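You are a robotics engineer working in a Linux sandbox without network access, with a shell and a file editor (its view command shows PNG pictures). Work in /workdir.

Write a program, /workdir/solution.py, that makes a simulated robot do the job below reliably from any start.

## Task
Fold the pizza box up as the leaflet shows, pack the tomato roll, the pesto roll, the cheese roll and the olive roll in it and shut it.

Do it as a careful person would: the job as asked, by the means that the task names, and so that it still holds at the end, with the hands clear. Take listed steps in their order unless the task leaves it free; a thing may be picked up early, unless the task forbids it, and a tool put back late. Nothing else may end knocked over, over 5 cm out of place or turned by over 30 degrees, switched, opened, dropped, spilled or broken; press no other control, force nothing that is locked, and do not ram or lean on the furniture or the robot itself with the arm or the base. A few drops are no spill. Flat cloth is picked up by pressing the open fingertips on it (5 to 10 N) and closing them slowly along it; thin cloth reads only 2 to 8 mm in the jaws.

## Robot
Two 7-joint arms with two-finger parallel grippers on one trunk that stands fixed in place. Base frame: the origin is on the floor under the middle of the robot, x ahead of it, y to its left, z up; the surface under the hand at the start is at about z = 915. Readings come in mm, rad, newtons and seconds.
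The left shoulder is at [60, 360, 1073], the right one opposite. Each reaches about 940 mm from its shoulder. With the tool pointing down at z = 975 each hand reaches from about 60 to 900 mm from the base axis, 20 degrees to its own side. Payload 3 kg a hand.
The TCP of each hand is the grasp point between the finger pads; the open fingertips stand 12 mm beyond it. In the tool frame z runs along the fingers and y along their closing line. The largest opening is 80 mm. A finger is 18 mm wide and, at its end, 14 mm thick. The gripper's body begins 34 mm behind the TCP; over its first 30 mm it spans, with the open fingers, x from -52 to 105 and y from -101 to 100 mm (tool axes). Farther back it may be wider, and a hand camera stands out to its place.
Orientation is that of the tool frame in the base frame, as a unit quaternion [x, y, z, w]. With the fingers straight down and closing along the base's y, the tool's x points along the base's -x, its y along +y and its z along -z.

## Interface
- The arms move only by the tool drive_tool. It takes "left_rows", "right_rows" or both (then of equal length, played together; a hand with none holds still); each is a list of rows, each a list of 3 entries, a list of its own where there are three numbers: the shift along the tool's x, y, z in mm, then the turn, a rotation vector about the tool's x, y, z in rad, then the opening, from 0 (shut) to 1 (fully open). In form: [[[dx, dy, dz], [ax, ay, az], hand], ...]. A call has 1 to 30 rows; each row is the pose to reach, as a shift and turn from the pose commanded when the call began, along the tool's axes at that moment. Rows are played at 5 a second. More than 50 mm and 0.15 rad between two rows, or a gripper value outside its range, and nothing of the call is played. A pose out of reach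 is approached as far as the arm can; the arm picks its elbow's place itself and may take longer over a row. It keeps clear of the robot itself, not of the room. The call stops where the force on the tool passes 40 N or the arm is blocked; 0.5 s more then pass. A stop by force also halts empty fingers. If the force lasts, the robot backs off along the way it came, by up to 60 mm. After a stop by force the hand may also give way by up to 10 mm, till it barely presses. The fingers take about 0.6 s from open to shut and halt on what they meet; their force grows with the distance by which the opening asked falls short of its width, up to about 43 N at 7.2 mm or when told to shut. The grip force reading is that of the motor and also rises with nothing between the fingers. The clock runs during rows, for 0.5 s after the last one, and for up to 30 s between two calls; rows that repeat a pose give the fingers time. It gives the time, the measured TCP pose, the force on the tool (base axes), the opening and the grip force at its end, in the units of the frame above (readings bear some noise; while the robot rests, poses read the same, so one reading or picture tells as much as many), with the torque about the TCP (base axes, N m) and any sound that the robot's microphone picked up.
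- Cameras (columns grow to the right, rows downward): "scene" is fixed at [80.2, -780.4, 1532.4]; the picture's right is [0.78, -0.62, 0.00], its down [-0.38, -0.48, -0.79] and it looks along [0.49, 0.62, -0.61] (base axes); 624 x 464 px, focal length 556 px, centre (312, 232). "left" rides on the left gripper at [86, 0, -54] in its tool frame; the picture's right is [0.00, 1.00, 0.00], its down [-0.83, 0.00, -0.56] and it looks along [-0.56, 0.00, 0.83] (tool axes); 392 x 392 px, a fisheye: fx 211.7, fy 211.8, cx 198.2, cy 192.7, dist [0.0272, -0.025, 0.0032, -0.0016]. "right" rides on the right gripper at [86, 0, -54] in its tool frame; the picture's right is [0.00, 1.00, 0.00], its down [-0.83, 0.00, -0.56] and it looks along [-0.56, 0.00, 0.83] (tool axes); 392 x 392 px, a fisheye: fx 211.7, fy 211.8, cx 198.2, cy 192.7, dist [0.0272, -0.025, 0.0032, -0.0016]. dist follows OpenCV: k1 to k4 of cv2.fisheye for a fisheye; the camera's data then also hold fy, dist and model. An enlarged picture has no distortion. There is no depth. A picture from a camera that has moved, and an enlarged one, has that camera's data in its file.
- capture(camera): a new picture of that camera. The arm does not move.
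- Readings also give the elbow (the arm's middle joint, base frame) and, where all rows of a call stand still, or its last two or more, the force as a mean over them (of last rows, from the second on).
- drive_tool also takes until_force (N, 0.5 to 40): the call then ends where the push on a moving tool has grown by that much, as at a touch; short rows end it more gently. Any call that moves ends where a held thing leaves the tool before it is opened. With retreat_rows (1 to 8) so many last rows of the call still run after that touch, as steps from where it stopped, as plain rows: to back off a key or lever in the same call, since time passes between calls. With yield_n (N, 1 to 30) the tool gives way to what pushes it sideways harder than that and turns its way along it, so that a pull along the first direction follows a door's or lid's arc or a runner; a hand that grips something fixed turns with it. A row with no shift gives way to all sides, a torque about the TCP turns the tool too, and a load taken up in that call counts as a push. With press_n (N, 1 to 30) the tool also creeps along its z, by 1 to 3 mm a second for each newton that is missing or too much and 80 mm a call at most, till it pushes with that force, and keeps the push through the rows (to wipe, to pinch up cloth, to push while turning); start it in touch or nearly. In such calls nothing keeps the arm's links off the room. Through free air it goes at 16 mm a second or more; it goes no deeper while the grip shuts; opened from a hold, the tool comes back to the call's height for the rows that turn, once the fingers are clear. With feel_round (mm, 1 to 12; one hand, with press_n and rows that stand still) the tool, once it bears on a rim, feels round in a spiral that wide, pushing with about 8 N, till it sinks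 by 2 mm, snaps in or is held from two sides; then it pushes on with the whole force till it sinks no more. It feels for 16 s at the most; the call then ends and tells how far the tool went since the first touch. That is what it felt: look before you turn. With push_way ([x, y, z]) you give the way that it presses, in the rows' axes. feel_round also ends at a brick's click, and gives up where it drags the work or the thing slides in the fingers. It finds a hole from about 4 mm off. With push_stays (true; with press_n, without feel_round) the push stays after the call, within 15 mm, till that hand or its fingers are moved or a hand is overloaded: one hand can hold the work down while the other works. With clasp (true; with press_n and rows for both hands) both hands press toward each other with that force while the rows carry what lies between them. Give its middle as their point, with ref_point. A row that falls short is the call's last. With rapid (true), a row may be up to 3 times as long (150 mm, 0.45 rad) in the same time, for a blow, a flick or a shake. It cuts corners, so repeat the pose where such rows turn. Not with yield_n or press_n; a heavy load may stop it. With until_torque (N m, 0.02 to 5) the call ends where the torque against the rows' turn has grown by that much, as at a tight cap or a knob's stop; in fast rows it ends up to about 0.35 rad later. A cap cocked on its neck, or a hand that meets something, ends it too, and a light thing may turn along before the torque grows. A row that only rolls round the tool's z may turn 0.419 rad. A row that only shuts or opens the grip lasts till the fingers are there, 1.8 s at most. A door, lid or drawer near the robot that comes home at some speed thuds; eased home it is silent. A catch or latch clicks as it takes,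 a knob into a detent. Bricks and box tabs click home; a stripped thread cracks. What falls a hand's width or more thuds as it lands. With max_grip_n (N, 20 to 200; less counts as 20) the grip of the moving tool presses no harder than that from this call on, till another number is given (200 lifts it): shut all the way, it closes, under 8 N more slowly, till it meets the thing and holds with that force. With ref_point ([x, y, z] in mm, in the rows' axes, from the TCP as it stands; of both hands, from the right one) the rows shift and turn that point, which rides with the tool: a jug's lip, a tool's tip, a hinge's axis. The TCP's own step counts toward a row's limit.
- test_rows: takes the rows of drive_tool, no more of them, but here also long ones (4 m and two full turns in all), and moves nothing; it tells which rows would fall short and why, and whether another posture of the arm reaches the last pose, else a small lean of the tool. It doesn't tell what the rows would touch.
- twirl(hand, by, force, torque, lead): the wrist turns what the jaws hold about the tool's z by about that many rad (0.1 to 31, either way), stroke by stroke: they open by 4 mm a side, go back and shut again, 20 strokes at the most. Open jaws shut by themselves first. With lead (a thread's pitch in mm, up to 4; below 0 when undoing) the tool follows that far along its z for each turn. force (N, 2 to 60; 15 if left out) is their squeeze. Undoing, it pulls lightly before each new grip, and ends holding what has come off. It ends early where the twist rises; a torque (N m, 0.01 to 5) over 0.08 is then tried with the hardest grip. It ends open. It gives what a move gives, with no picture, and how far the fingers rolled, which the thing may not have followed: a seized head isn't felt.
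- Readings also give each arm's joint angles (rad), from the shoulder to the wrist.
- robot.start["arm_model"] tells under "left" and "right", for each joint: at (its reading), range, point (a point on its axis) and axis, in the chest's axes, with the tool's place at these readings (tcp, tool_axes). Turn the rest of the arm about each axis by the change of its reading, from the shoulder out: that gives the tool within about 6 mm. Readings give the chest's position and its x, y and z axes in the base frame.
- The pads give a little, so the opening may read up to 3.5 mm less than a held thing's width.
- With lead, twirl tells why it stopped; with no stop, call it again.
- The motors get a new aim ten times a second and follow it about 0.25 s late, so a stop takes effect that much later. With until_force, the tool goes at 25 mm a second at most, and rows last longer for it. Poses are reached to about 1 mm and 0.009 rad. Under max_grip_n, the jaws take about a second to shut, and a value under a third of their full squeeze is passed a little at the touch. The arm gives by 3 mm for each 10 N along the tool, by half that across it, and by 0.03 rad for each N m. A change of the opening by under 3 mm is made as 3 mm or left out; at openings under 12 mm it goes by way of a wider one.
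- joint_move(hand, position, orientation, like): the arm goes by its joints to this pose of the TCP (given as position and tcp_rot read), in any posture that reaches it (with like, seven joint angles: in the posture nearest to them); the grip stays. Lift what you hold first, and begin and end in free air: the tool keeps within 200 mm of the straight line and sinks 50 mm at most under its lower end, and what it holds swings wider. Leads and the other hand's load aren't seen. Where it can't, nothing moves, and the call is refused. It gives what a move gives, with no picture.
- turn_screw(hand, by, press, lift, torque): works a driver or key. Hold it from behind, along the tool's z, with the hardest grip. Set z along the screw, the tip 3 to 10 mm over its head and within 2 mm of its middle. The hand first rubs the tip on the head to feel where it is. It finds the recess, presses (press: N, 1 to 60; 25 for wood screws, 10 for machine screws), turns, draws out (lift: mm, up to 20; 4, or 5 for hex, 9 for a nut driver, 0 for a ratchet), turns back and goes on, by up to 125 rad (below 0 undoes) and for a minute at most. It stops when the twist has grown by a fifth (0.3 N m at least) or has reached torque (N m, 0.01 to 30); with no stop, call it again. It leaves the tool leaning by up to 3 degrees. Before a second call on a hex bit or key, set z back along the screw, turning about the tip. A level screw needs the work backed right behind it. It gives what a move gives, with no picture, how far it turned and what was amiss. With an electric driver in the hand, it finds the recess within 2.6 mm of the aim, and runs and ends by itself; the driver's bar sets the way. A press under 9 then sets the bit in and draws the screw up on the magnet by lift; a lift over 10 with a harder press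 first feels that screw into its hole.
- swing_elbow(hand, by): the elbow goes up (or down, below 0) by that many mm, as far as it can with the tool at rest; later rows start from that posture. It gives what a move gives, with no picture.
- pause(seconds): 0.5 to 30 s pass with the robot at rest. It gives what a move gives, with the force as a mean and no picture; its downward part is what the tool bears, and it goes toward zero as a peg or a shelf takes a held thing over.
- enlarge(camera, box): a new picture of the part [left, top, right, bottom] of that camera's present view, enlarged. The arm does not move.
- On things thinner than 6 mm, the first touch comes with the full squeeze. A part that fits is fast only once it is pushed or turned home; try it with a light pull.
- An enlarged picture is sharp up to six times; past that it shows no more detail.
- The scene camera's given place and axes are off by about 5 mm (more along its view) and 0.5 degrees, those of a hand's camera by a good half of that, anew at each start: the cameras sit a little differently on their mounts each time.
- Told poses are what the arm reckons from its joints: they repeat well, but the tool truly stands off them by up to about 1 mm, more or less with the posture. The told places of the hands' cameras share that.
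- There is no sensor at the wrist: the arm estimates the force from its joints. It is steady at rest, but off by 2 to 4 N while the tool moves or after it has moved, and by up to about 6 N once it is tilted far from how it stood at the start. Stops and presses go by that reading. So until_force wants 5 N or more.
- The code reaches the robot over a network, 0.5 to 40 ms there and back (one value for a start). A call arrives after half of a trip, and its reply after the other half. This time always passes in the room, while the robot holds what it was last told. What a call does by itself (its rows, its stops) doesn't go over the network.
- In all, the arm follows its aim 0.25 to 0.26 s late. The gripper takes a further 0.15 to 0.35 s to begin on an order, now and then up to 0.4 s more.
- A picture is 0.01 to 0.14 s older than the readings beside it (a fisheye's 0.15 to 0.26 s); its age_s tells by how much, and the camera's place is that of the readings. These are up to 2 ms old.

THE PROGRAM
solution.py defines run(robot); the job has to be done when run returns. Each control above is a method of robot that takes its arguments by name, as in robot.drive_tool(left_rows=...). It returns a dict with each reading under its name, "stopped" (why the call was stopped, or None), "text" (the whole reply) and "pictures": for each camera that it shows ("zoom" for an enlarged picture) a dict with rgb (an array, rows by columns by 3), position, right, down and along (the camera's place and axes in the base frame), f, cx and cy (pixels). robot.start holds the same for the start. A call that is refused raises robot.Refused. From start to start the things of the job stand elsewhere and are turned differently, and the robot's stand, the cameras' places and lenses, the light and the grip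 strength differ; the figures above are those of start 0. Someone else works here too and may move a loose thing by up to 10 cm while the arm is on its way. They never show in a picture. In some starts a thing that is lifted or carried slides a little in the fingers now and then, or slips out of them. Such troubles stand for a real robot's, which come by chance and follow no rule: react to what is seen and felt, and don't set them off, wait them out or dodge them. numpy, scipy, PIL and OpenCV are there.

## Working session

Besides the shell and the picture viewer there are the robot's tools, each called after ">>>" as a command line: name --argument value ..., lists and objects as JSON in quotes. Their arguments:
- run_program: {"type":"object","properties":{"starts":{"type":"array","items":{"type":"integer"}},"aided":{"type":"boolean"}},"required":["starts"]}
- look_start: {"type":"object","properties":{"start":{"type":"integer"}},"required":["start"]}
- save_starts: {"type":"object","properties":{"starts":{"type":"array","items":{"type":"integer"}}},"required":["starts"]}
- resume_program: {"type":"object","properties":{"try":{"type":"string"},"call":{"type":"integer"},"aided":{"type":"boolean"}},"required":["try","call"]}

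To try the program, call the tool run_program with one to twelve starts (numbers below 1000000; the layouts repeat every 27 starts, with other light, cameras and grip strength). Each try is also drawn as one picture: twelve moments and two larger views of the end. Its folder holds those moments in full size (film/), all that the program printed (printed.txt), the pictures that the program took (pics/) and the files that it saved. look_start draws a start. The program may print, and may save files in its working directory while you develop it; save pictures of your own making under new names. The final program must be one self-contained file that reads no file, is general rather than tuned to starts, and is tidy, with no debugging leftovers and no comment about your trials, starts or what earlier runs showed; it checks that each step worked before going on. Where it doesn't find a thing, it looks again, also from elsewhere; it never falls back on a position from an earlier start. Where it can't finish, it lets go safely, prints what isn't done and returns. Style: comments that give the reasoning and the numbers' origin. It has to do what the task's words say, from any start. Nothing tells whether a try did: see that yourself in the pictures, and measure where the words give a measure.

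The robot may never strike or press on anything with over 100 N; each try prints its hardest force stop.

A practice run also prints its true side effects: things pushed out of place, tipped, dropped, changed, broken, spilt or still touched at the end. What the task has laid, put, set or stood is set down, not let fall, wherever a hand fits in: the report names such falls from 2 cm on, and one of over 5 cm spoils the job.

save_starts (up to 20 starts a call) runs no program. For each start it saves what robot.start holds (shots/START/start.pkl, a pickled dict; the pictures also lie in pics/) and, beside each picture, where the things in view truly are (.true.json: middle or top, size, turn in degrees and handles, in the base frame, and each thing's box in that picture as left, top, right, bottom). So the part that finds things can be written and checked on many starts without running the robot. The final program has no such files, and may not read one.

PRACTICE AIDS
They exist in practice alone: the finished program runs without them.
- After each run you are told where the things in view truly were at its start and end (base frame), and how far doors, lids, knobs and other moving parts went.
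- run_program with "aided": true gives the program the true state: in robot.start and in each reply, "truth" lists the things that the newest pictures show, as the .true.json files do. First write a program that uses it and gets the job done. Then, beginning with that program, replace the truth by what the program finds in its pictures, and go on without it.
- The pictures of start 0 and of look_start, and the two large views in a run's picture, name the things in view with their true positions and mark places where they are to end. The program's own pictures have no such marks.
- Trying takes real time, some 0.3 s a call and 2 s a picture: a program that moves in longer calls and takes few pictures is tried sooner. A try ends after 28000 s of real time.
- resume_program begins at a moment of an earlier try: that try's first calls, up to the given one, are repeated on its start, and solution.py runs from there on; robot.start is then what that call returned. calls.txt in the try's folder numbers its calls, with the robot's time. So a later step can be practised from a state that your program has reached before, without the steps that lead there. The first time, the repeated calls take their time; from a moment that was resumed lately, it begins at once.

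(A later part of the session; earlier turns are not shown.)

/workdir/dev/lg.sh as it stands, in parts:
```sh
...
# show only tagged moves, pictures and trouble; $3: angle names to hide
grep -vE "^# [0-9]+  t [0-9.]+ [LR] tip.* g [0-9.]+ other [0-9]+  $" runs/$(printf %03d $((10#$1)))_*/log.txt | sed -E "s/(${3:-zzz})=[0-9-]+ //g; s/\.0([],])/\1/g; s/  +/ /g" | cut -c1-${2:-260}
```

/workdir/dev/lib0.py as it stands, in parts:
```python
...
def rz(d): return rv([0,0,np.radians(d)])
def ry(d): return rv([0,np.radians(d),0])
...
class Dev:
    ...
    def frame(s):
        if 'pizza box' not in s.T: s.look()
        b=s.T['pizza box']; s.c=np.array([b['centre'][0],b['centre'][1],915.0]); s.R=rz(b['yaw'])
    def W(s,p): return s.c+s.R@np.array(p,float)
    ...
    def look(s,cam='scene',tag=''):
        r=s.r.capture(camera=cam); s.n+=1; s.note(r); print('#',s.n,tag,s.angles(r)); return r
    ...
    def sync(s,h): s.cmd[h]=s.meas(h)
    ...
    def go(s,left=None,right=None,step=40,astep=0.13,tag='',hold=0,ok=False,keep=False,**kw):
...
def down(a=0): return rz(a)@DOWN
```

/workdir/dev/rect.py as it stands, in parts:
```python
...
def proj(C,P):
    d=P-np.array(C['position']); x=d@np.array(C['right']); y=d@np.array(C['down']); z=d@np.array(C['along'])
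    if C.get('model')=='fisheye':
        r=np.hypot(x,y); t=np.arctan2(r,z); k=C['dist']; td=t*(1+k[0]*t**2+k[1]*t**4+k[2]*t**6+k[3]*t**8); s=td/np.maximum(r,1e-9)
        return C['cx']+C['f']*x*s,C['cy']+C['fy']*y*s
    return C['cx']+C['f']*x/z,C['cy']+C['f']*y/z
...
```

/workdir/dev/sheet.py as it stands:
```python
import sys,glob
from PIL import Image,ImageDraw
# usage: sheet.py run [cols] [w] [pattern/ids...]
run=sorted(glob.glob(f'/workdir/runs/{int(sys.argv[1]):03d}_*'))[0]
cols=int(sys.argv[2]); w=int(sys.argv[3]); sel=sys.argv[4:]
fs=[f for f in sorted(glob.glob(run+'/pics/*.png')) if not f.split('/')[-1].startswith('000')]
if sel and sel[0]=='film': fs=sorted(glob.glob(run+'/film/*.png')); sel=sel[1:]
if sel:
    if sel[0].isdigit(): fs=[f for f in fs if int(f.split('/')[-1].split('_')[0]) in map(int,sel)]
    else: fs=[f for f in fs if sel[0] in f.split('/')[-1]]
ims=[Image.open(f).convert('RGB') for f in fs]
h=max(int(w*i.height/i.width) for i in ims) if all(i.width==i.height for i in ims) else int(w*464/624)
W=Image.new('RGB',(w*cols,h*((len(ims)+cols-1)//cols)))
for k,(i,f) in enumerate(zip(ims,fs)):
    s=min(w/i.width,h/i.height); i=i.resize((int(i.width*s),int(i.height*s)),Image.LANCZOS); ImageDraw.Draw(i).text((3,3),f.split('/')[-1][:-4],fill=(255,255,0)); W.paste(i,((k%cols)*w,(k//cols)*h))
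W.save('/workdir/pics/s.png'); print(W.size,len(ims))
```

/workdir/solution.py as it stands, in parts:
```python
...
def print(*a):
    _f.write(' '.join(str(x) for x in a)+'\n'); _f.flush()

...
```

```bash
cd /workdir; sed -E 's/ (R_|L_|back_|front_|lid|wall_|inner_)[a-zA-Z_]*=[0-9-]+//g; s/\.0([],])/\1/g; s/  +/ /g; s/err \[[^]]*\]//' runs/043*/log.txt | grep -vE '^# [0-9]+ (\||t )' | cut -c1-200; python3 dev/sheet.py 43 5 310
```

```text
tomato [ -91. -194. 14.]
# 6 grip 52 t 332.5 L tip [ -91.2 -193.4 9.9]  F [-0.9 -2.3 0.9] w 51.5 g 0.1 other 1 
# 7 grip 48.9 t 333.9 L tip [ -91.3 -193.4 10. ]  F [-0.9 -2.3 1.2] w 49.0 g 0.9 other 1 stopped in row 4 (left hand): the held thing left the tool; the commanded pose is now the 
# 8 grip 45.8 t 335.1 L tip [ -91.3 -193.7 11.1]  F [-1. -2.6 0.7] w 45.4 g 2.5 other 1 stopped in row 5 (left hand): the held thing left the tool; the commanded pose is now the 
# 9 still t 336.6 L tip [ -91.3 -193.7 11. ]  F [-1. -2.6 0.7] w 45.4 g 2.9 other 1 
# 11 lifted t 338.0 L tip [ -91. -193.8 85. ]  F [-2.1 -1.2 -0.9] w 45.4 g 2.3 other 1 
# 12 over t 339.7 L tip [-33.2 33.2 84.7]  F [-0.9 -1.7 -1.2] w 45.4 g 2.7 other 1 
# 14 down t 342.1 L tip [-33.1 33.2 10.3]  F [-1.9 -2.2 1.9] w 45.4 g 2.6 other 1 
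# 16 open t 343.9 L tip [-33.2 33.2 10.3]  F [-1.7 -2.2 1.7] w 59.5 g 0.1 other 1 
[-33. 33. 13.]
pesto [ -88. -278. 14.]
# 20 grip 47.5 t 350.2 L tip [ -87.9 -278.2 10.8]  F [-1.4 -2.5 1.3] w 47.7 g 1.0 other 1 
# 21 still t 351.7 L tip [ -87.9 -278.2 10.8]  F [-1.4 -2.6 1.2] w 47.7 g 1.9 other 1 
# 23 lifted t 353.1 L tip [ -87.5 -277.8 84.5]  F [-1.4 -0.2 -0.8] w 47.7 g 1.1 other 2 
# 24 over t 355.4 L tip [33.5 33.1 84.7]  F [-1.1 -1.7 0.4] w 47.7 g 1.2 other 2 
# 26 down t 357.8 L tip [32.9 33.4 9.8]  F [-1. -1. 0.6] w 47.7 g 1.2 other 1 
# 28 open t 359.6 L tip [32.9 33.4 9.8]  F [-1. -1. 0.9] w 58.6 g 0.1 other 1 
[33. 34. 13.]
cheese [ -7. -191. 14.]
# 32 grip 54 t 364.9 L tip [ -6.8 -190.8 11.2]  F [-2.1 -0.7 0.9] w 53.8 g 0.0 other 2 
# 33 grip 50.9 t 366.4 L tip [ -6.8 -190.7 11.2]  F [-2.2 -0.6 1.2] w 50.9 g 0.0 other 2 
# 34 grip 47.8 t 367.5 L tip [ -6.8 -190.7 11.3]  F [-2. -0.8 1.2] w 47.4 g 2.0 other 2 stopped in row 3 (left hand): the held thing left the tool; the commanded pose is now the 
# 35 grip 44.7 t 368.8 L tip [ -6.8 -190.7 11.4]  F [-2.1 -0.8 1.1] w 44.8 g 3.0 other 2 stopped in row 5 (left hand): the held thing left the tool; the commanded pose is now the 
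# 36 still t 370.3 L tip [ -6.8 -190.7 11.4]  F [-2.1 -0.7 1.2] w 44.8 g 2.6 other 2 
# 38 lifted t 371.6 L tip [ -6.5 -191.1 85. ]  F [-1.5 -0.8 0. ] w 44.8 g 2.5 other 1 
# 39 over t 373.9 L tip [-32.7 -34.5 86.7]  F [-0.5 -0.7 -0.9] w 44.8 g 3.0 other 1 
# 41 down t 377.2 L tip [-32.7 -32.9 10.6]  F [-1.9 -1.2 2.1] w 44.8 g 2.8 other 0 
# 43 open t 379.0 L tip [-32.7 -32.9 10.6]  F [-1.7 -1.1 1.7] w 58.9 g 0.0 other 0 
[-32. -33. 13.]
olive [ -4. -274. 14.]
# 47 grip 53 t 385.4 L tip [ -4.7 -274. 11.5]  F [-0.8 -0.3 1.1] w 52.8 g 0.1 other 1 
# 48 grip 49.9 t 386.9 L tip [ -4.7 -274. 11.6]  F [-0.7 -0.3 1.6] w 50.2 g 0.8 other 1 
# 49 grip 46.8 t 387.9 L tip [ -4.7 -274. 11.6]  F [-0.8 -0.3 1.2] w 46.7 g 1.1 other 1 stopped in row 3 (left hand): the held thing left the tool; the commanded pose is now the 
# 50 grip 43.7 t 389.1 L tip [ -4.7 -274. 11.6]  F [-0.8 -0.3 1.2] w 43.5 g 4.3 other 1 stopped in row 5 (left hand): the held thing left the tool; the commanded pose is now the 
# 51 grip 40.6 t 390.6 L tip [ -4.2 -274.3 11.2]  F [-0.5 -0. 2.8] w 40.6 g 2.0 other 1 stopped in row 5 (left hand): the held thing left the tool; the commanded pose is now the 
# 52 still t 392.1 L tip [ -4.2 -274.3 11.2]  F [-0.5 -0.1 0.6] w 41.3 g 4.8 other 1 
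# 54 lifted t 393.4 L tip [ -3.7 -274.6 85. ]  F [-1.2 -0.8 -0.7] w 41.3 g 4.9 other 1 
# 55 over t 395.3 L tip [ 34.2 -33.2 85.2]  F [-1.4 -2. 0.7] w 41.3 g 4.0 other 1 
# 57 down t 397.8 L tip [ 33.5 -33.3 10. ]  F [-1.2 -0.6 2.6] w 41.3 g 4.6 other 1 
# 59 open t 399.5 L tip [ 33.5 -33.3 10. ]  F [-1.1 -0.5 3. ] w 59.2 g 0.0 other 1 
[ 33. -34. 13.]
(1550, 920) 16
```

View /workdir/pics/s.png

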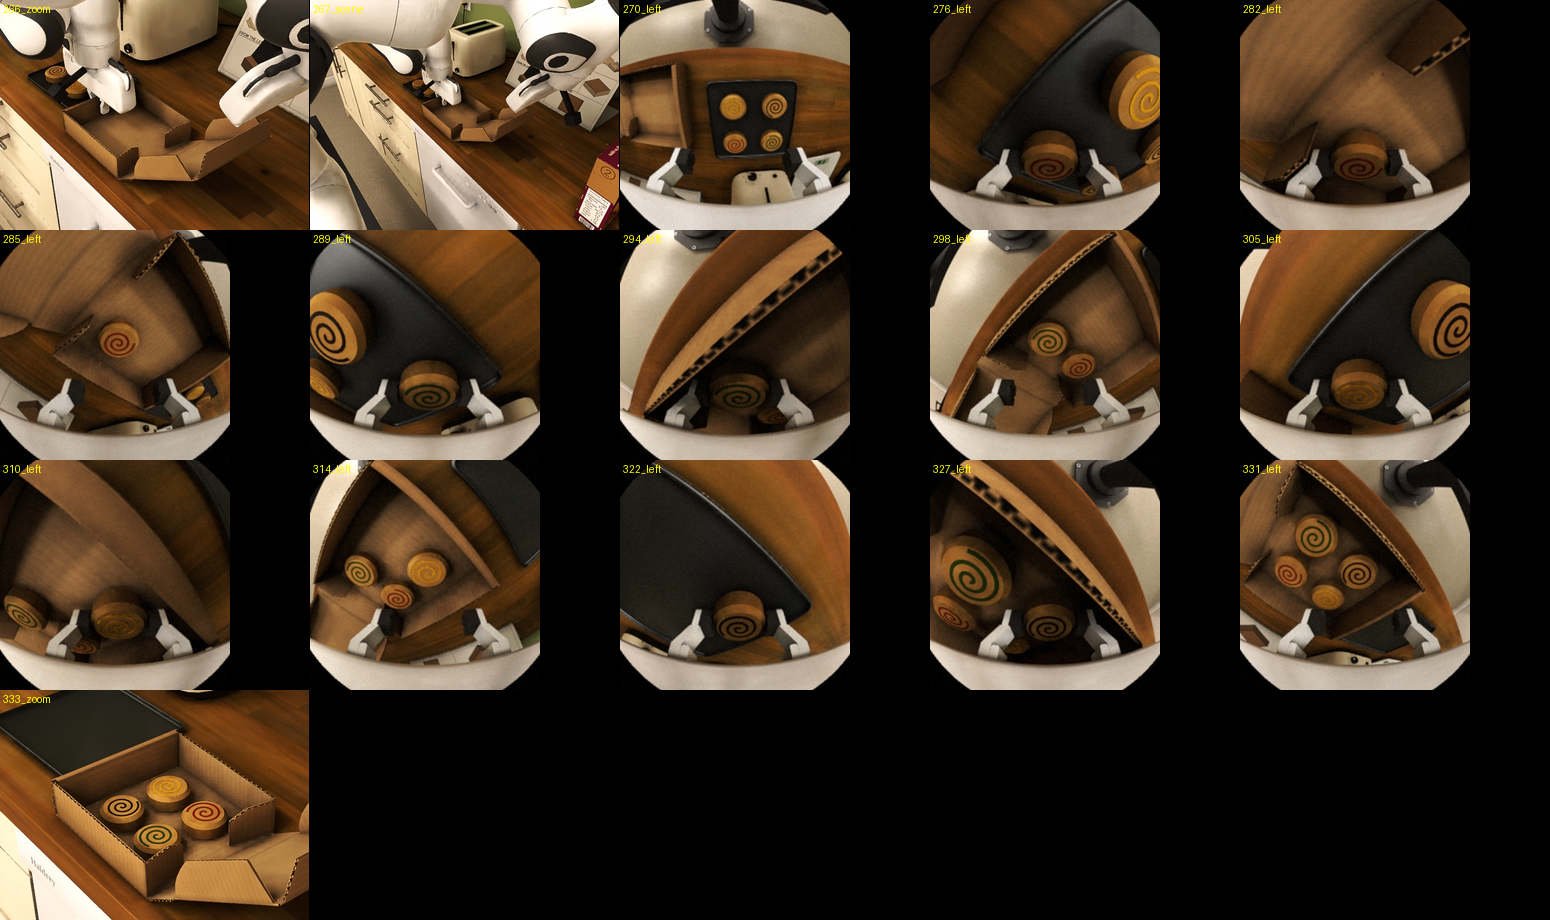

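```bash
cd /workdir
cat > dev/col.py <<'E'
import sys,json,pickle,numpy as np,cv2; sys.path.insert(0,'dev'); from rect import proj
np.set_printoptions(precision=2,suppress=True,linewidth=200)
for n in range(14):
  s=pickle.load(open(f'shots/{n}/start.pkl','rb'))
  b=[t for t in json.load(open(f'shots/{n}/pics/000_right.true.json'))['things']+json.load(open(f'shots/{n}/pics/000_scene.true.json'))['things'] if t['name']=='pizza box'][0]
  a=np.radians(b['yaw']); R=np.array([[np.cos(a),-np.sin(a),0],[np.sin(a),np.cos(a),0],[0,0,1]]); c=np.array(b['centre'])
  C=s['pictures']['right']; im=cv2.GaussianBlur(C['rgb'].astype('f4'),(0,0),1)
  def st(P):
    x,y=proj(C,c+P@R.T); ok=(x>20)&(x<372)&(y>20)&(y<245); v=im[y[ok].astype(int),x[ok].astype(int)]+4; L=np.log(v)
    f=np.c_[L[:,1],L[:,1]-L[:,0],L[:,2]-L[:,1]]; return np.median(f,0),(np.percentile(f,90,0)-np.percentile(f,10,0))/2.56
  g=np.random.default_rng(0)
  P=np.c_[g.uniform(-70,70,900),g.uniform(-180,300,900),np.zeros(900)]
  Q=np.c_[g.choice([-1,1],900)*g.uniform(100,130,900),g.choice([-1,1],900)*g.uniform(0,25,900),np.zeros(900)]; Q[:,1]+=np.where(g.random(900)<.5,-190,345)
  L=np.log(np.median(im[365:385,170:230].reshape(-1,3),0)+4)
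  print(n,'card',*st(P),'wood',*st(Q),'white',np.array([L[1],L[1]-L[0],L[2]-L[1]]))
E
python3 dev/col.py; cat dev/e21d.py; tail -8 runs/031*/solution.py | cut -c1-260
```

```text
0 card [ 4.55 -0.36 -0.56] [0.07 0.02 0.02] wood [ 3.86 -0.59 -1.09] [0.21 0.04 0.08] white [ 5.24 -0.07 -0.05]
1 card [ 4.81 -0.36 -0.57] [0.1  0.03 0.02] wood [ 4.32 -0.58 -1.02] [0.52 0.23 0.42] white [ 5.5  -0.05 -0.08]
2 card [ 4.55 -0.34 -0.54] [0.07 0.02 0.02] wood [ 3.66 -0.54 -1.07] [0.24 0.03 0.12] white [ 5.28 -0.03 -0.04]
3 card [ 4.54 -0.41 -0.54] [0.06 0.01 0.02] wood [ 3.83 -0.57 -1.11] [0.23 0.05 0.1 ] white [ 5.27 -0.08 -0.07]
4 card [ 4.35 -0.29 -0.52] [0.06 0.01 0.01] wood [ 3.74 -0.44 -1.08] [0.29 0.06 0.07] white [ 5.24  0.   -0.04]
5 card [ 4.84 -0.32 -0.6 ] [0.07 0.02 0.02] wood [ 4.12 -0.6  -1.12] [0.16 0.04 0.08] white [ 5.47 -0.08 -0.07]
6 card [ 4.74 -0.28 -0.63] [0.06 0.02 0.02] wood [ 3.85 -0.53 -1.15] [0.22 0.03 0.09] white [ 5.34 -0.02 -0.1 ]
7 card [ 4.77 -0.25 -0.53] [0.16 0.04 0.02] wood [ 4.17 -0.39 -0.93] [0.72 0.16 0.34] white [ 5.38 -0.02 -0.03]
8 card [ 4.52 -0.36 -0.55] [0.1  0.02 0.02] wood [ 3.94 -0.5  -1.05] [0.63 0.19 0.44] white [ 5.27 -0.05 -0.07]
9 card [ 4.77 -0.33 -0.57] [0.14 0.03 0.02] wood [ 4.28 -0.5  -1.01] [0.54 0.17 0.35] white [ 5.35 -0.06 -0.1 ]
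10 card [ 4.74 -0.38 -0.61] [0.09 0.02 0.02] wood [ 3.92 -0.57 -1.02] [0.63 0.19 0.39] white [ 5.35 -0.08 -0.11]
11 card [ 4.61 -0.32 -0.58] [0.09 0.03 0.02] wood [ 3.82 -0.57 -1.09] [0.32 0.04 0.13] white [ 5.27 -0.04 -0.04]
12 card [ 4.7  -0.28 -0.45] [0.11 0.03 0.01] wood [ 4.09 -0.48 -0.95] [0.48 0.17 0.38] white [ 5.29 -0.02  0.01]
13 card [ 4.57 -0.36 -0.63] [0.12 0.02 0.02] wood [ 3.9  -0.54 -1.18] [0.46 0.19 0.39] white [ 5.31 -0.06 -0.12]
def main(robot):
    d=Dev(robot); d.op['left']=0; d.scene=d.look()['pictures']['scene']; d.c=np.array([544,-227.3,915.]); d.R=rz(180)
    if getattr(robot,'fake',0): d.go(left=[front(0)],right=[([0,200,150],down(90),1)])
    d.go(right=[([0,200,150],down(0),1)])
    d.c+=[0,100,0]; d.go(left=[front(0)],step=20)
    raise_lid(d)
    fold(d,(-1,0),81.5,[0,240,0],-90,6); fold(d,(1,0),81.5,[0,240,0],-90,6,40); fold(d,(0,1),312.6,[0,0,0],0,3,40)
    reraise(d,20); shut(d)
    d.go(right=[q(78,61,0)],hold=20,tag='held'); d.look('right')
    d.go(right=[q(74,65,46)],hold=2); d.go(right=[q(74,115,46),q(74,115,46,80)],step=20); d.look('right')
def main(robot):
    d=Dev(robot); d.op['right']=0; d.op['left']=0; d.c=np.array([543,-227.5,915.]); d.R=rz(180)
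    seat(d)
    d.go(left=[([0,-88.5,75],down(0),.4)],hold=2); d.go(left=[([0,-88.5,20],down(0),.4)],step=20); d.go(left=[([0,-88.5,20],down(0),0)],hold=2)
    d.go(right=[rgrip(.5,90,49)],hold=3); d.go(right=[up(rgrip(.5,90,49),70)])
    earpinch(d,1); earpinch(d,-1)
```

```bash
cd /workdir; ls runs/027*/pics | grep -E 'left|right' | grep png | tr '\n' ' '; echo; ls runs/031*/pics | grep -E 'left|right' | grep png| tr '\n' ' '; echo; ls runs/041*/pics | grep -E 'left|right' | grep png| tr '\n' ' '; cat > dev/cd.py <<'E'
import sys,glob,numpy as np,cv2
def card(rgb):
    L=np.log(cv2.GaussianBlur(rgb.astype('f4'),(0,0),.8)+2)
    c=np.dstack([L[...,1]-L[...,0],L[...,2]-L[...,1]]); c-=np.median(c[365:385,170:230].reshape(-1,2),0)
    return np.exp(-.5*(((c[...,0]+.31)/.14)**2+((c[...,1]+.55)/.17)**2)),c
fs=[glob.glob(f'runs/{a.split(":")[0]}*/pics/{a.split(":")[1]}*.png')[0] for a in sys.argv[1:]]
o=[]
for f in fs:
    im=cv2.imread(f); k,c=card(im[...,::-1]); o.append(np.vstack([im,np.dstack([k*255]*3).astype('u1')]))
cv2.imwrite('pics/s.png',np.hstack(o))
E
python3 dev/cd.py 043:270 043:331 043:285 $(ls runs/041*/pics | grep left.png | tail -1 | sed 's/_.*//; s/^/041:/')
```

```text
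000_left.png 000_right.png 008_right.png 115_left.png 
124_left.png 126_left.png 135_right.png 138_right.png 140_right.png 142_right.png 144_right.png 146_right.png 150_right.png 153_right.png 155_right.png 158_right.png 160_right.png 162_right.png 164_right.png 168_right.png 
291_left.png 293_left.png 296_left.png 299_left.png 302_left.png 
```

View /workdir/pics/s.png

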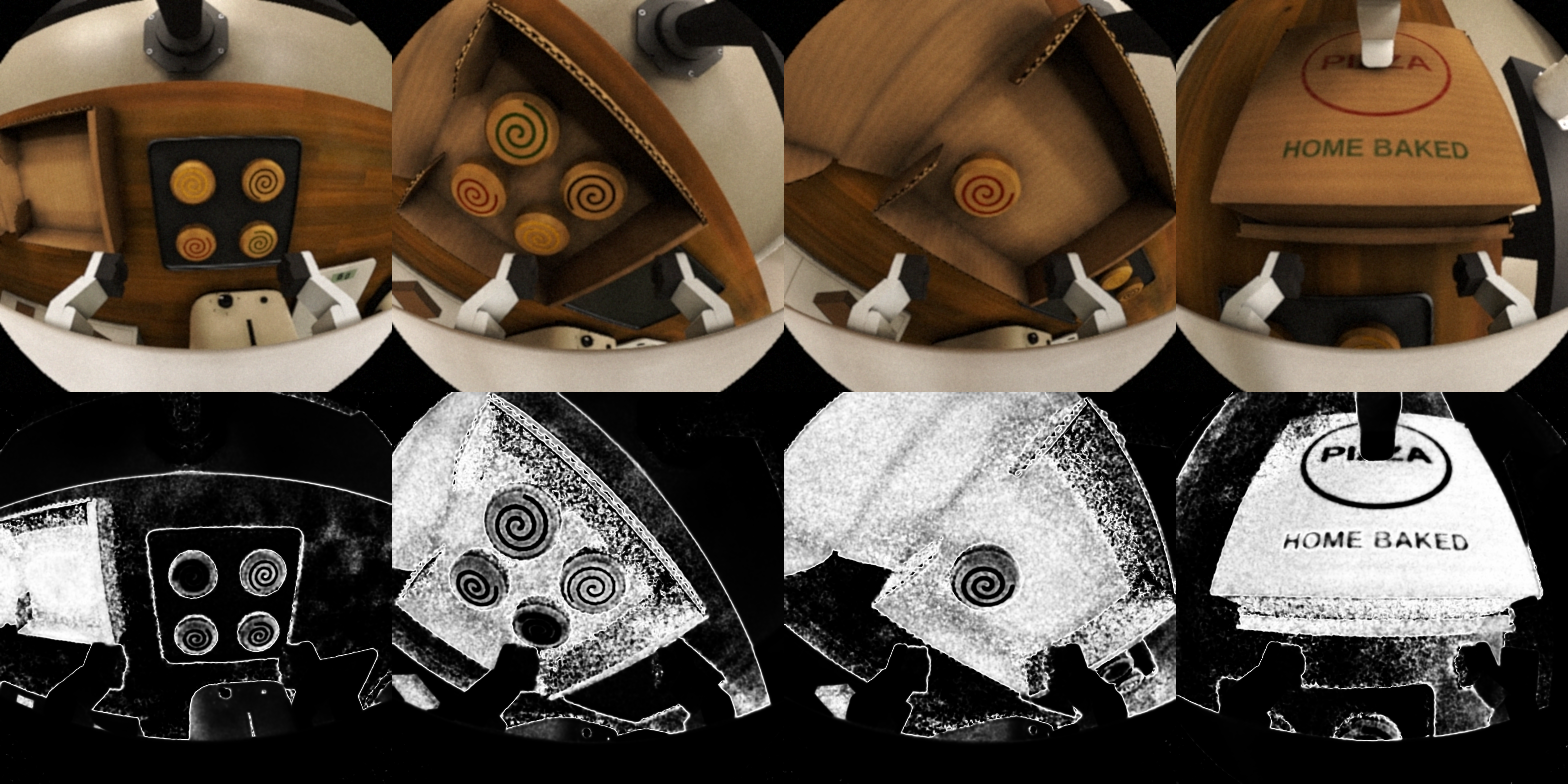

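```bash
cd /workdir; cat > dev/e24.py <<'E'
XES={(725,-241):585,(621,-218):385,(534,-223):285,(715,-87):535,(728,-338):585,(674,-289):535}
def view(u,v,z,a,t=14):
    R=rz(a)@ry(-t)@down(0); return (np.array([u,v,z])-R@[86,0,-66],R,1)
def main(robot):
    d=Dev(robot); xe=XES[tuple(int(x) for x in d.c[:2])]; print('box',d.c,d.T['pizza box']['yaw'])
    d.go(right=[view(50,80,300,0)],hold=2); d.look('right')
    d.go(right=[view(10,140,300,85)],hold=2); d.look('right')
    d.go(right=[view(50,0,250,-20)],hold=2); d.look('right')
    for k in range(3):
        c0,R0=d.c.copy(),d.R.copy(); com=d.W([0,60,0]); goal=np.array([xe+76.5,com[1]+60 if k==0 else goal[1],915]); y0=d.T['pizza box']['yaw']%360
        d.go(right=[([0,60,40],down(0),1),([0,60,10],down(0),1)],step=30); d.go(right=[([0,60,4],down(0),1)],step=3)
        F=(10,6,14)[k]
        d.go(right=[([0,60,4],down(0),1)],press_n=F,push_stays=True,keep=True,hold=4,tag='press')
        d.c=goal; d.R=rz(180)
        d.go(right=[([0,60,4],down(0),1)],press_n=F,keep=True,step=10,astep=.05,tag=f'drag {F}',ok=True); d.sync('right')
        d.go(right=[([0,60,40],down(0),1),view(50,80,280,0)],hold=2); d.look('right'); d.frame(); print('from',c0,y0,'goal',goal,'got',d.c)
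    d.go(right=[view(50,330,280,0)],left=[view(60,-150,280,0)],hold=2,ok=True); d.look('left')
    d.go(left=[view(20,-160,280,-85)],hold=2); d.look('left')
E
cat dev/lib0.py dev/e24.py > solution.py
```

```text
(no output)
```

>>> run_program --starts '[3,6,7,8,12]' --aided true

```text
start 3: the program ran to its end; ended at 41 s after 28 calls; force stops 0; side effects: none; picture: runs/044_start3/film.png
truly, at the start (base frame, mm): pizza box middle [621.0, -218.0, 916.0], turned -170.0 degrees; tomato roll middle [484.0, 189.0, 929.0], turned 70.0 degrees; pizza box inside top [621.0, -220.0, 918.0], turned -170.0 degrees; pesto roll middle [455.0, 110.0, 929.0], turned 140.0 degrees; cheese roll middle [563.0, 160.0, 929.0], turned -150.0 degrees; olive roll middle [534.0, 81.0, 929.0], turned -80.0 degrees; small baking tin middle [509.0, 135.0, 920.0], turned 70.0 degrees; pizza box right side middle [512.0, -238.0, 916.0], turned to 0.0 degrees (shut 90.0, open 0.0); pizza box right front ear middle [491.0, -122.0, 916.0], turned to -0.0 degrees (shut 90.0, open 0.0); kitchen scale tare button middle [676.0, 227.0, 934.0], slid to -0.0 (shut 0.0, open 2.0); pizza box right back ear middle [533.0, -351.0, 916.0], turned to 0.0 degrees (shut 90.0, open 0.0); toaster browning dial middle [677.0, 60.0, 953.0], turned to 100.0 degrees (shut 0.0, open 250.0); pizza box front wall middle [600.0, -104.0, 916.0], turned to -0.0 degrees (shut 90.0, open 0.0); pizza box back wall middle [641.0, -332.0, 916.0], turned to -0.0 degrees (shut 90.0, open 0.0); pizza box wall top middle [596.0, -78.0, 916.0], turned to -0.0 degrees (shut 90.0, open 0.0); toaster lever middle [786.0, 90.0, 1041.0], slid to -0.0 (shut 0.0, open 76.0)
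truly, at the end (base frame, mm): pizza box middle [464.0, -218.0, 916.0], turned -174.0 degrees; tomato roll middle [484.0, 189.0, 929.0], turned 70.0 degrees; pizza box inside top [464.0, -220.0, 918.0], turned -174.0 degrees; pesto roll middle [455.0, 110.0, 929.0], turned 140.0 degrees; cheese roll middle [563.0, 160.0, 929.0], turned -150.0 degrees; olive roll middle [534.0, 81.0, 929.0], turned -80.0 degrees; cracker box flap middle [558.0, -710.0, 1125.0], turned to -0.0 degrees (shut 0.0, open 190.0); pizza box lid flap middle [500.0, -548.0, 916.0], turned to 0.0 degrees (shut 90.0, open 0.0); cracker box middle [558.0, -715.0, 1020.0], turned 180.0 degrees; pizza box front wall middle [451.0, -103.0, 917.0], turned to 0.0 degrees (shut 90.0, open 0.0); pizza box wall top middle [448.0, -76.0, 917.0], turned to 0.0 degrees (shut 90.0, open 0.0); pizza box inner wall middle [445.0, -49.0, 917.0], turned to 0.0 degrees (shut 90.0, open 0.0); pizza box lid middle [489.0, -443.0, 917.0], turned to -0.0 degrees (shut 90.0, open 0.0); pizza box right front ear middle [341.0, -113.0, 917.0], turned to 0.0 degrees (shut 90.0, open 0.0); pizza box left lid wing middle [589.0, -435.0, 917.0], turned to 0.1 degrees (shut 90.0, open 0.0); pizza box left front ear middle [561.0, -89.0, 917.0], turned to 0.1 degrees (shut 90.0, open 0.0)
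truly, parts that move: pizza box right side turns from 90 (shut) to 0 (open) degrees: 0 at the start, 0 to 0.5 on the way, 0.5 at the end; pizza box right front ear turns from 90 (shut) to 0 (open) degrees: -0 at the start, -0 to -0 on the way, 0 at the end; kitchen scale tare button slides from 0 (shut) to 2 (open) mm: -0 at the start, -0 to -0 on the way, -0 at the end; pizza box right back ear turns from 90 (shut) to 0 (open) degrees: 0 at the start, 0 to 0.3 on the way, 0.3 at the end; toaster browning dial turns from 0 (shut) to 250 (open) degrees: 100 at the start, 100 to 100 on the way, 100 at the end; pizza box front wall turns from 90 (shut) to 0 (open) degrees: -0 at the start, -0 to 0.1 on the way, 0 at the end; pizza box back wall turns from 90 (shut) to 0 (open) degrees: -0 at the start, -0 to -0 on the way, 0 at the end; pizza box wall top turns from 90 (shut) to 0 (open) degrees: -0 at the start, -0 to -0 on the way, 0 at the end

start 6: the program ran to its end; ended at 40 s after 28 calls; force stops 0; side effects: none; picture: runs/044_start6/film.png
truly, at the start (base frame, mm): pizza box middle [534.0, -223.0, 916.0], turned 176.0 degrees; tomato roll middle [368.0, 130.0, 929.0], turned -180.0 degrees; pizza box inside top [534.0, -224.0, 918.0], turned 176.0 degrees; pesto roll middle [452.0, 131.0, 929.0], turned -110.0 degrees; cheese roll middle [368.0, 214.0, 929.0], turned -40.0 degrees; olive roll middle [452.0, 215.0, 929.0], turned 30.0 degrees; toaster lever middle [686.0, 90.0, 1041.0], slid to -0.0 (shut 0.0, open 76.0); pizza box front wall middle [542.0, -107.0, 916.0], turned to -0.0 degrees (shut 90.0, open 0.0); pizza box left front ear middle [653.0, -114.0, 916.0], turned to -0.0 degrees (shut 90.0, open 0.0); pizza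 box wall top middle [544.0, -80.0, 916.0], turned to -0.0 degrees (shut 90.0, open 0.0); pizza box left side middle [644.0, -231.0, 916.0], turned to 0.0 degrees (shut 90.0, open 0.0); pizza box inner wall middle [547.0, -53.0, 916.0], turned to 0.0 degrees (shut 90.0, open 0.0); kitchen scale tare button middle [576.0, 227.0, 934.0], slid to -0.0 (shut 0.0, open 2.0); toaster cancel button middle [580.0, 120.0, 953.0], slid to -0.0 (shut 0.0, open 2.0); kitchen scale middle [660.0, 285.0, 924.0], turned -88.0 degrees; toaster middle [717.0, 90.0, 1010.0], turned -90.0 degrees
truly, at the end (base frame, mm): pizza box middle [371.0, -222.0, 916.0], turned 179.0 degrees; tomato roll middle [368.0, 130.0, 929.0], turned -180.0 degrees; pizza box inside top [371.0, -224.0, 918.0], turned 179.0 degrees; pesto roll middle [452.0, 131.0, 929.0], turned -110.0 degrees; cheese roll middle [368.0, 214.0, 929.0], turned -40.0 degrees; olive roll middle [452.0, 215.0, 929.0], turned 30.0 degrees; cracker box flap middle [458.0, -710.0, 1125.0], turned to -0.0 degrees (shut 0.0, open 190.0); pizza box lid flap middle [363.0, -554.0, 917.0], turned to 0.0 degrees (shut 90.0, open 0.0); pizza box front wall middle [373.0, -106.0, 917.0], turned to 0.0 degrees (shut 90.0, open 0.0); cracker box middle [458.0, -715.0, 1020.0], turned 180.0 degrees; pizza box wall top middle [374.0, -79.0, 917.0], turned to 0.0 degrees (shut 90.0, open 0.0); pizza box inner wall middle [374.0, -52.0, 917.0], turned to 0.0 degrees (shut 90.0, open 0.0); pizza box lid middle [365.0, -448.0, 917.0], turned to -0.0 degrees (shut 90.0, open 0.0); pizza box right front ear middle [263.0, -102.0, 917.0], turned to 0.2 degrees (shut 90.0, open 0.0); pizza box left lid wing middle [466.0, -454.0, 917.0], turned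 to 0.1 degrees (shut 90.0, open 0.0); pizza box left front ear middle [484.0, -107.0, 917.0], turned to 0.1 degrees (shut 90.0, open 0.0)
truly, parts that move: toaster lever slides from 0 (shut) to 76 (open) mm: -0 at the start, -0 to -0 on the way, -0 at the end; pizza box front wall turns from 90 (shut) to 0 (open) degrees: -0 at the start, -0 to -0 on the way, 0 at the end; pizza box left front ear turns from 90 (shut) to 0 (open) degrees: -0 at the start, -0 to 0.1 on the way, 0.1 at the end; pizza box wall top turns from 90 (shut) to 0 (open) degrees: -0 at the start, -0 to -0 on the way, 0 at the end; pizza box left side turns from 90 (shut) to 0 (open) degrees: 0 at the start, 0 to 0.3 on the way, 0.3 at the end; pizza box inner wall turns from 90 (shut) to 0 (open) degrees: 0 at the start, 0 to 0 on the way, 0 at the end; kitchen scale tare button slides from 0 (shut) to 2 (open) mm: -0 at the start, -0 to -0 on the way, -0 at the end; toaster cancel button slides from 0 (shut) to 2 (open) mm: -0 at the start, -0 to -0 on the way, -0 at the end

start 7: the program ran to its end; ended at 38 s after 28 calls; force stops 0; side effects: none; picture: runs/044_start7/film.png
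truly, at the start (base frame, mm): pizza box middle [715.0, -87.0, 916.0], turned 150.0 degrees; tomato roll middle [666.0, 263.0, 929.0], turned 92.0 degrees; pizza box inside top [714.0, -88.0, 918.0], turned 150.0 degrees; pesto roll middle [670.0, 179.0, 929.0], turned 162.0 degrees; cheese roll middle [750.0, 267.0, 929.0], turned -128.0 degrees; olive roll middle [754.0, 183.0, 929.0], turned -58.0 degrees; pizza box right back ear middle [562.0, -132.0, 916.0], turned to 0.0 degrees (shut 90.0, open 0.0); pizza box right lid wing middle [514.0, -237.0, 916.0], turned to 0.0 degrees (shut 90.0, open 0.0); pizza box back wall middle [658.0, -187.0, 916.0], turned to -0.0 degrees (shut 90.0, open 0.0); pizza box right side middle [618.0, -32.0, 916.0], turned to 0.0 degrees (shut 90.0, open 0.0); pizza box lid middle [603.0, -284.0, 916.0], turned to 0.0 degrees (shut 90.0, open 0.0); pizza box lid flap middle [551.0, -376.0, 916.0], turned to 0.0 degrees (shut 90.0, open 0.0); pizza box left back ear middle [754.0, -241.0, 916.0], turned to 0.0 degrees (shut 90.0, open 0.0); pizza box left lid wing middle [689.0, -336.0, 916.0], turned to 0.0 degrees (shut 90.0, open 0.0); pizza box right front ear middle [676.0, 70.0, 916.0], turned to -0.0 degrees (shut 90.0, open 0.0); small baking tin middle [710.0, 223.0, 920.0], turned 92.0 degrees
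truly, at the end (base frame, mm): pizza box middle [643.0, -84.0, 916.0], turned 158.0 degrees; tomato roll middle [666.0, 263.0, 929.0], turned 92.0 degrees; pizza box inside top [642.0, -85.0, 918.0], turned 158.0 degrees; pesto roll middle [670.0, 180.0, 929.0], turned 162.0 degrees; cheese roll middle [750.0, 267.0, 929.0], turned -128.0 degrees; olive roll middle [754.0, 183.0, 929.0], turned -58.0 degrees; pizza box lid flap middle [521.0, -392.0, 916.0], turned to -0.0 degrees (shut 90.0, open 0.0); pizza box inner wall middle [706.0, 75.0, 917.0], turned to 0.1 degrees (shut 90.0, open 0.0); pizza box wall top middle [696.0, 50.0, 917.0], turned to 0.1 degrees (shut 90.0, open 0.0); pizza box front wall middle [686.0, 24.0, 917.0], turned to 0.2 degrees (shut 90.0, open 0.0); pizza box lid middle [560.0, -294.0, 916.0], turned to 0.0 degrees (shut 90.0, open 0.0); cracker box flap middle [708.0, -560.0, 1125.0], turned to -0.0 degrees (shut 0.0, open 190.0); pizza box left lid wing middle [652.0, -334.0, 917.0], turned to 0.1 degrees (shut 90.0, open 0.0); pizza box right front ear middle [584.0, 66.0, 917.0], turned to -0.0 degrees (shut 90.0, open 0.0); pizza box left front ear middle [789.0, -15.0, 917.0], turned to -0.0 degrees (shut 90.0, open 0.0); pizza box right lid wing middle [465.0, -260.0, 917.0], turned to 0.1 degrees (shut 90.0, open 0.0)
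truly, parts that move: pizza box right back ear turns from 90 (shut) to 0 (open) degrees: 0 at the start, 0 to 0.1 on the way, 0.1 at the end; pizza box right lid wing turns from 90 (shut) to 0 (open) degrees: 0 at the start, 0 to 0.1 on the way, 0.1 at the end; pizza box back wall turns from 90 (shut) to 0 (open) degrees: -0 at the start, -0 to -0 on the way, -0 at the end; pizza box right side turns from 90 (shut) to 0 (open) degrees: 0 at the start, 0 to 0.3 on the way, 0.3 at the end; pizza box lid turns from 90 (shut) to 0 (open) degrees: 0 at the start, 0 to 0 on the way, 0 at the end; pizza box lid flap turns from 90 (shut) to 0 (open) degrees: 0 at the start, 0 to 0 on the way, -0 at the end; pizza box left back ear turns from 90 (shut) to 0 (open) degrees: 0 at the start, 0 to 0.1 on the way, 0.1 at the end; pizza box left lid wing turns from 90 (shut) to 0 (open) degrees: 0 at the start, 0 to 0.1 on the way, 0.1 at the end

start 8: the program ran to its end; ended at 3 s after 4 calls; force stops 0; side effects: none; picture: runs/044_start8/film.png
truly, at the start (base frame, mm): pizza box middle [728.0, -338.0, 916.0], turned -165.0 degrees; tomato roll middle [745.0, -30.0, 929.0], turned -95.0 degrees; pizza box inside top [729.0, -340.0, 918.0], turned -165.0 degrees; pesto roll middle [752.0, 54.0, 929.0], turned -25.0 degrees; cheese roll middle [661.0, -23.0, 929.0], turned 45.0 degrees; olive roll middle [668.0, 61.0, 929.0], turned 115.0 degrees; pizza box right side middle [621.0, -367.0, 916.0], turned to 0.0 degrees (shut 90.0, open 0.0); pizza box right front ear middle [591.0, -253.0, 916.0], turned to -0.0 degrees (shut 90.0, open 0.0); small baking tin middle [706.0, 16.0, 920.0], turned -95.0 degrees; pizza box right back ear middle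 [652.0, -478.0, 916.0], turned to 0.0 degrees (shut 90.0, open 0.0); pizza box front wall middle [698.0, -226.0, 916.0], turned to -0.0 degrees (shut 90.0, open 0.0); pizza box wall top middle [691.0, -200.0, 916.0], turned to -0.0 degrees (shut 90.0, open 0.0); pizza box inner wall middle [684.0, -174.0, 916.0], turned to 0.0 degrees (shut 90.0, open 0.0); pizza box back wall middle [758.0, -450.0, 916.0], turned to -0.0 degrees (shut 90.0, open 0.0); toaster browning dial middle [877.0, 10.0, 953.0], turned to 100.0 degrees (shut 0.0, open 250.0); pizza box right lid wing middle [691.0, -586.0, 916.0], turned to 0.0 degrees (shut 90.0, open 0.0)
truly, at the end (base frame, mm): pizza box middle [728.0, -338.0, 916.0], turned -165.0 degrees; tomato roll middle [745.0, -30.0, 929.0], turned -95.0 degrees; pizza box inside top [729.0, -340.0, 918.0], turned -165.0 degrees; pesto roll middle [752.0, 54.0, 929.0], turned -25.0 degrees; cheese roll middle [661.0, -23.0, 929.0], turned 45.0 degrees; olive roll middle [668.0, 61.0, 929.0], turned 115.0 degrees; pizza box back wall middle [758.0, -450.0, 916.0], turned to -0.0 degrees (shut 90.0, open 0.0); pizza box left back ear middle [865.0, -420.0, 916.0], turned to 0.0 degrees (shut 90.0, open 0.0); pizza box left side middle [835.0, -309.0, 916.0], turned to 0.0 degrees (shut 90.0, open 0.0); pizza box right back ear middle [652.0, -478.0, 916.0], turned to 0.0 degrees (shut 90.0, open 0.0); pizza box right side middle [621.0, -367.0, 916.0], turned to 0.0 degrees (shut 90.0, open 0.0); pizza box lid middle [787.0, -556.0, 916.0], turned to 0.0 degrees (shut 90.0, open 0.0); pizza box left lid wing middle [885.0, -533.0, 916.0], turned to 0.0 degrees (shut 90.0, open 0.0); pizza box front wall middle [698.0, -226.0,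 916.0], turned to -0.0 degrees (shut 90.0, open 0.0); pizza box right lid wing middle [691.0, -586.0, 916.0], turned to 0.0 degrees (shut 90.0, open 0.0); small baking tin middle [706.0, 16.0, 920.0], turned -95.0 degrees
truly, parts that move: pizza box right side turns from 90 (shut) to 0 (open) degrees: 0 at the start, 0 to 0 on the way, 0 at the end; pizza box right front ear turns from 90 (shut) to 0 (open) degrees: -0 at the start, -0 to -0 on the way, -0 at the end; pizza box right back ear turns from 90 (shut) to 0 (open) degrees: 0 at the start, 0 to 0 on the way, 0 at the end; pizza box front wall turns from 90 (shut) to 0 (open) degrees: -0 at the start, -0 to -0 on the way, -0 at the end; pizza box wall top turns from 90 (shut) to 0 (open) degrees: -0 at the start, -0 to -0 on the way, -0 at the end; pizza box inner wall turns from 90 (shut) to 0 (open) degrees: 0 at the start, 0 to 0 on the way, 0 at the end; pizza box back wall turns from 90 (shut) to 0 (open) degrees: -0 at the start, -0 to -0 on the way, -0 at the end; toaster browning dial turns from 0 (shut) to 250 (open) degrees: 100 at the start, 100 to 100 on the way, 100 at the end

start 12: the program ran to its end; ended at 36 s after 28 calls; force stops 0; side effects: none; picture: runs/044_start12/film.png
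truly, at the start (base frame, mm): pizza box middle [674.0, -289.0, 916.0], turned 157.0 degrees; tomato roll middle [664.0, 23.0, 929.0], turned -177.0 degrees; pizza box inside top [673.0, -290.0, 918.0], turned 157.0 degrees; pesto roll middle [748.0, 27.0, 929.0], turned -107.0 degrees; cheese roll middle [660.0, 107.0, 929.0], turned -37.0 degrees; olive roll middle [744.0, 111.0, 929.0], turned 33.0 degrees; pizza box right side middle [572.0, -246.0, 916.0], turned to -0.0 degrees (shut 90.0, open 0.0); pizza box right back ear middle [527.0, -352.0, 916.0], turned to 0.0 degrees (shut 90.0, open 0.0); pizza box back wall middle [629.0, -395.0, 916.0], turned to -0.0 degrees (shut 90.0, open 0.0); pizza box right front ear middle [617.0, -138.0, 916.0], turned to -0.0 degrees (shut 90.0, open 0.0); pizza box front wall middle [718.0, -182.0, 916.0], turned to -0.0 degrees (shut 90.0, open 0.0); pizza box right lid wing middle [492.0, -461.0, 916.0], turned to 0.0 degrees (shut 90.0, open 0.0); pizza box wall top middle [729.0, -157.0, 916.0], turned to -0.0 degrees (shut 90.0, open 0.0); pizza box left side middle [776.0, -331.0, 916.0], turned to -0.0 degrees (shut 90.0, open 0.0); pizza box lid middle [586.0, -497.0, 916.0], turned to -0.0 degrees (shut 90.0, open 0.0); pizza box left back ear middle [731.0, -437.0, 916.0], turned to 0.0 degrees (shut 90.0, open 0.0)
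truly, at the end (base frame, mm): pizza box middle [638.0, -287.0, 916.0], turned 162.0 degrees; tomato roll middle [664.0, 23.0, 929.0], turned -177.0 degrees; pizza box inside top [637.0, -289.0, 918.0], turned 162.0 degrees; pesto roll middle [748.0, 27.0, 929.0], turned -107.0 degrees; cheese roll middle [660.0, 107.0, 929.0], turned -37.0 degrees; olive roll middle [744.0, 111.0, 929.0], turned 33.0 degrees; cracker box flap middle [708.0, -710.0, 1125.0], turned to -0.0 degrees (shut 0.0, open 190.0); pizza box lid flap middle [537.0, -603.0, 916.0], turned to -0.0 degrees (shut 90.0, open 0.0); cracker box middle [708.0, -714.0, 1020.0], turned -180.0 degrees; pizza box lid middle [569.0, -502.0, 916.0], turned to -0.0 degrees (shut 90.0, open 0.0); pizza box left lid wing middle [664.0, -536.0, 917.0], turned to 0.0 degrees (shut 90.0, open 0.0); pizza box right lid wing middle [472.0, -475.0, 916.0], turned to -0.0 degrees (shut 90.0, open 0.0); pizza box inner wall middle [690.0, -125.0, 917.0], turned to -0.0 degrees (shut 90.0, open 0.0); small baking tin middle [704.0, 67.0, 920.0], turned -177.0 degrees; pizza box wall top middle [681.0, -151.0, 917.0], turned to -0.0 degrees (shut 90.0, open 0.0); pizza box right front ear middle [568.0, -141.0, 917.0], turned to -0.0 degrees (shut 90.0, open 0.0)
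truly, parts that move: pizza box right side turns from 90 (shut) to 0 (open) degrees: -0 at the start, -0 to 0.2 on the way, 0.2 at the end; pizza box right back ear turns from 90 (shut) to 0 (open) degrees: 0 at the start, 0 to 0.1 on the way, 0.1 at the end; pizza box back wall turns from 90 (shut) to 0 (open) degrees: -0 at the start, -0 to -0 on the way, 0 at the end; pizza box right front ear turns from 90 (shut) to 0 (open) degrees: -0 at the start, -0 to -0 on the way, -0 at the end; pizza box front wall turns from 90 (shut) to 0 (open) degrees: -0 at the start, -0 to -0 on the way, 0 at the end; pizza box right lid wing turns from 90 (shut) to 0 (open) degrees: 0 at the start, 0 to 0 on the way, -0 at the end; pizza box wall top turns from 90 (shut) to 0 (open) degrees: -0 at the start, -0 to -0 on the way, -0 at the end; pizza box left side turns from 90 (shut) to 0 (open) degrees: -0 at the start, -0 to 0.1 on the way, 0.1 at the end
```

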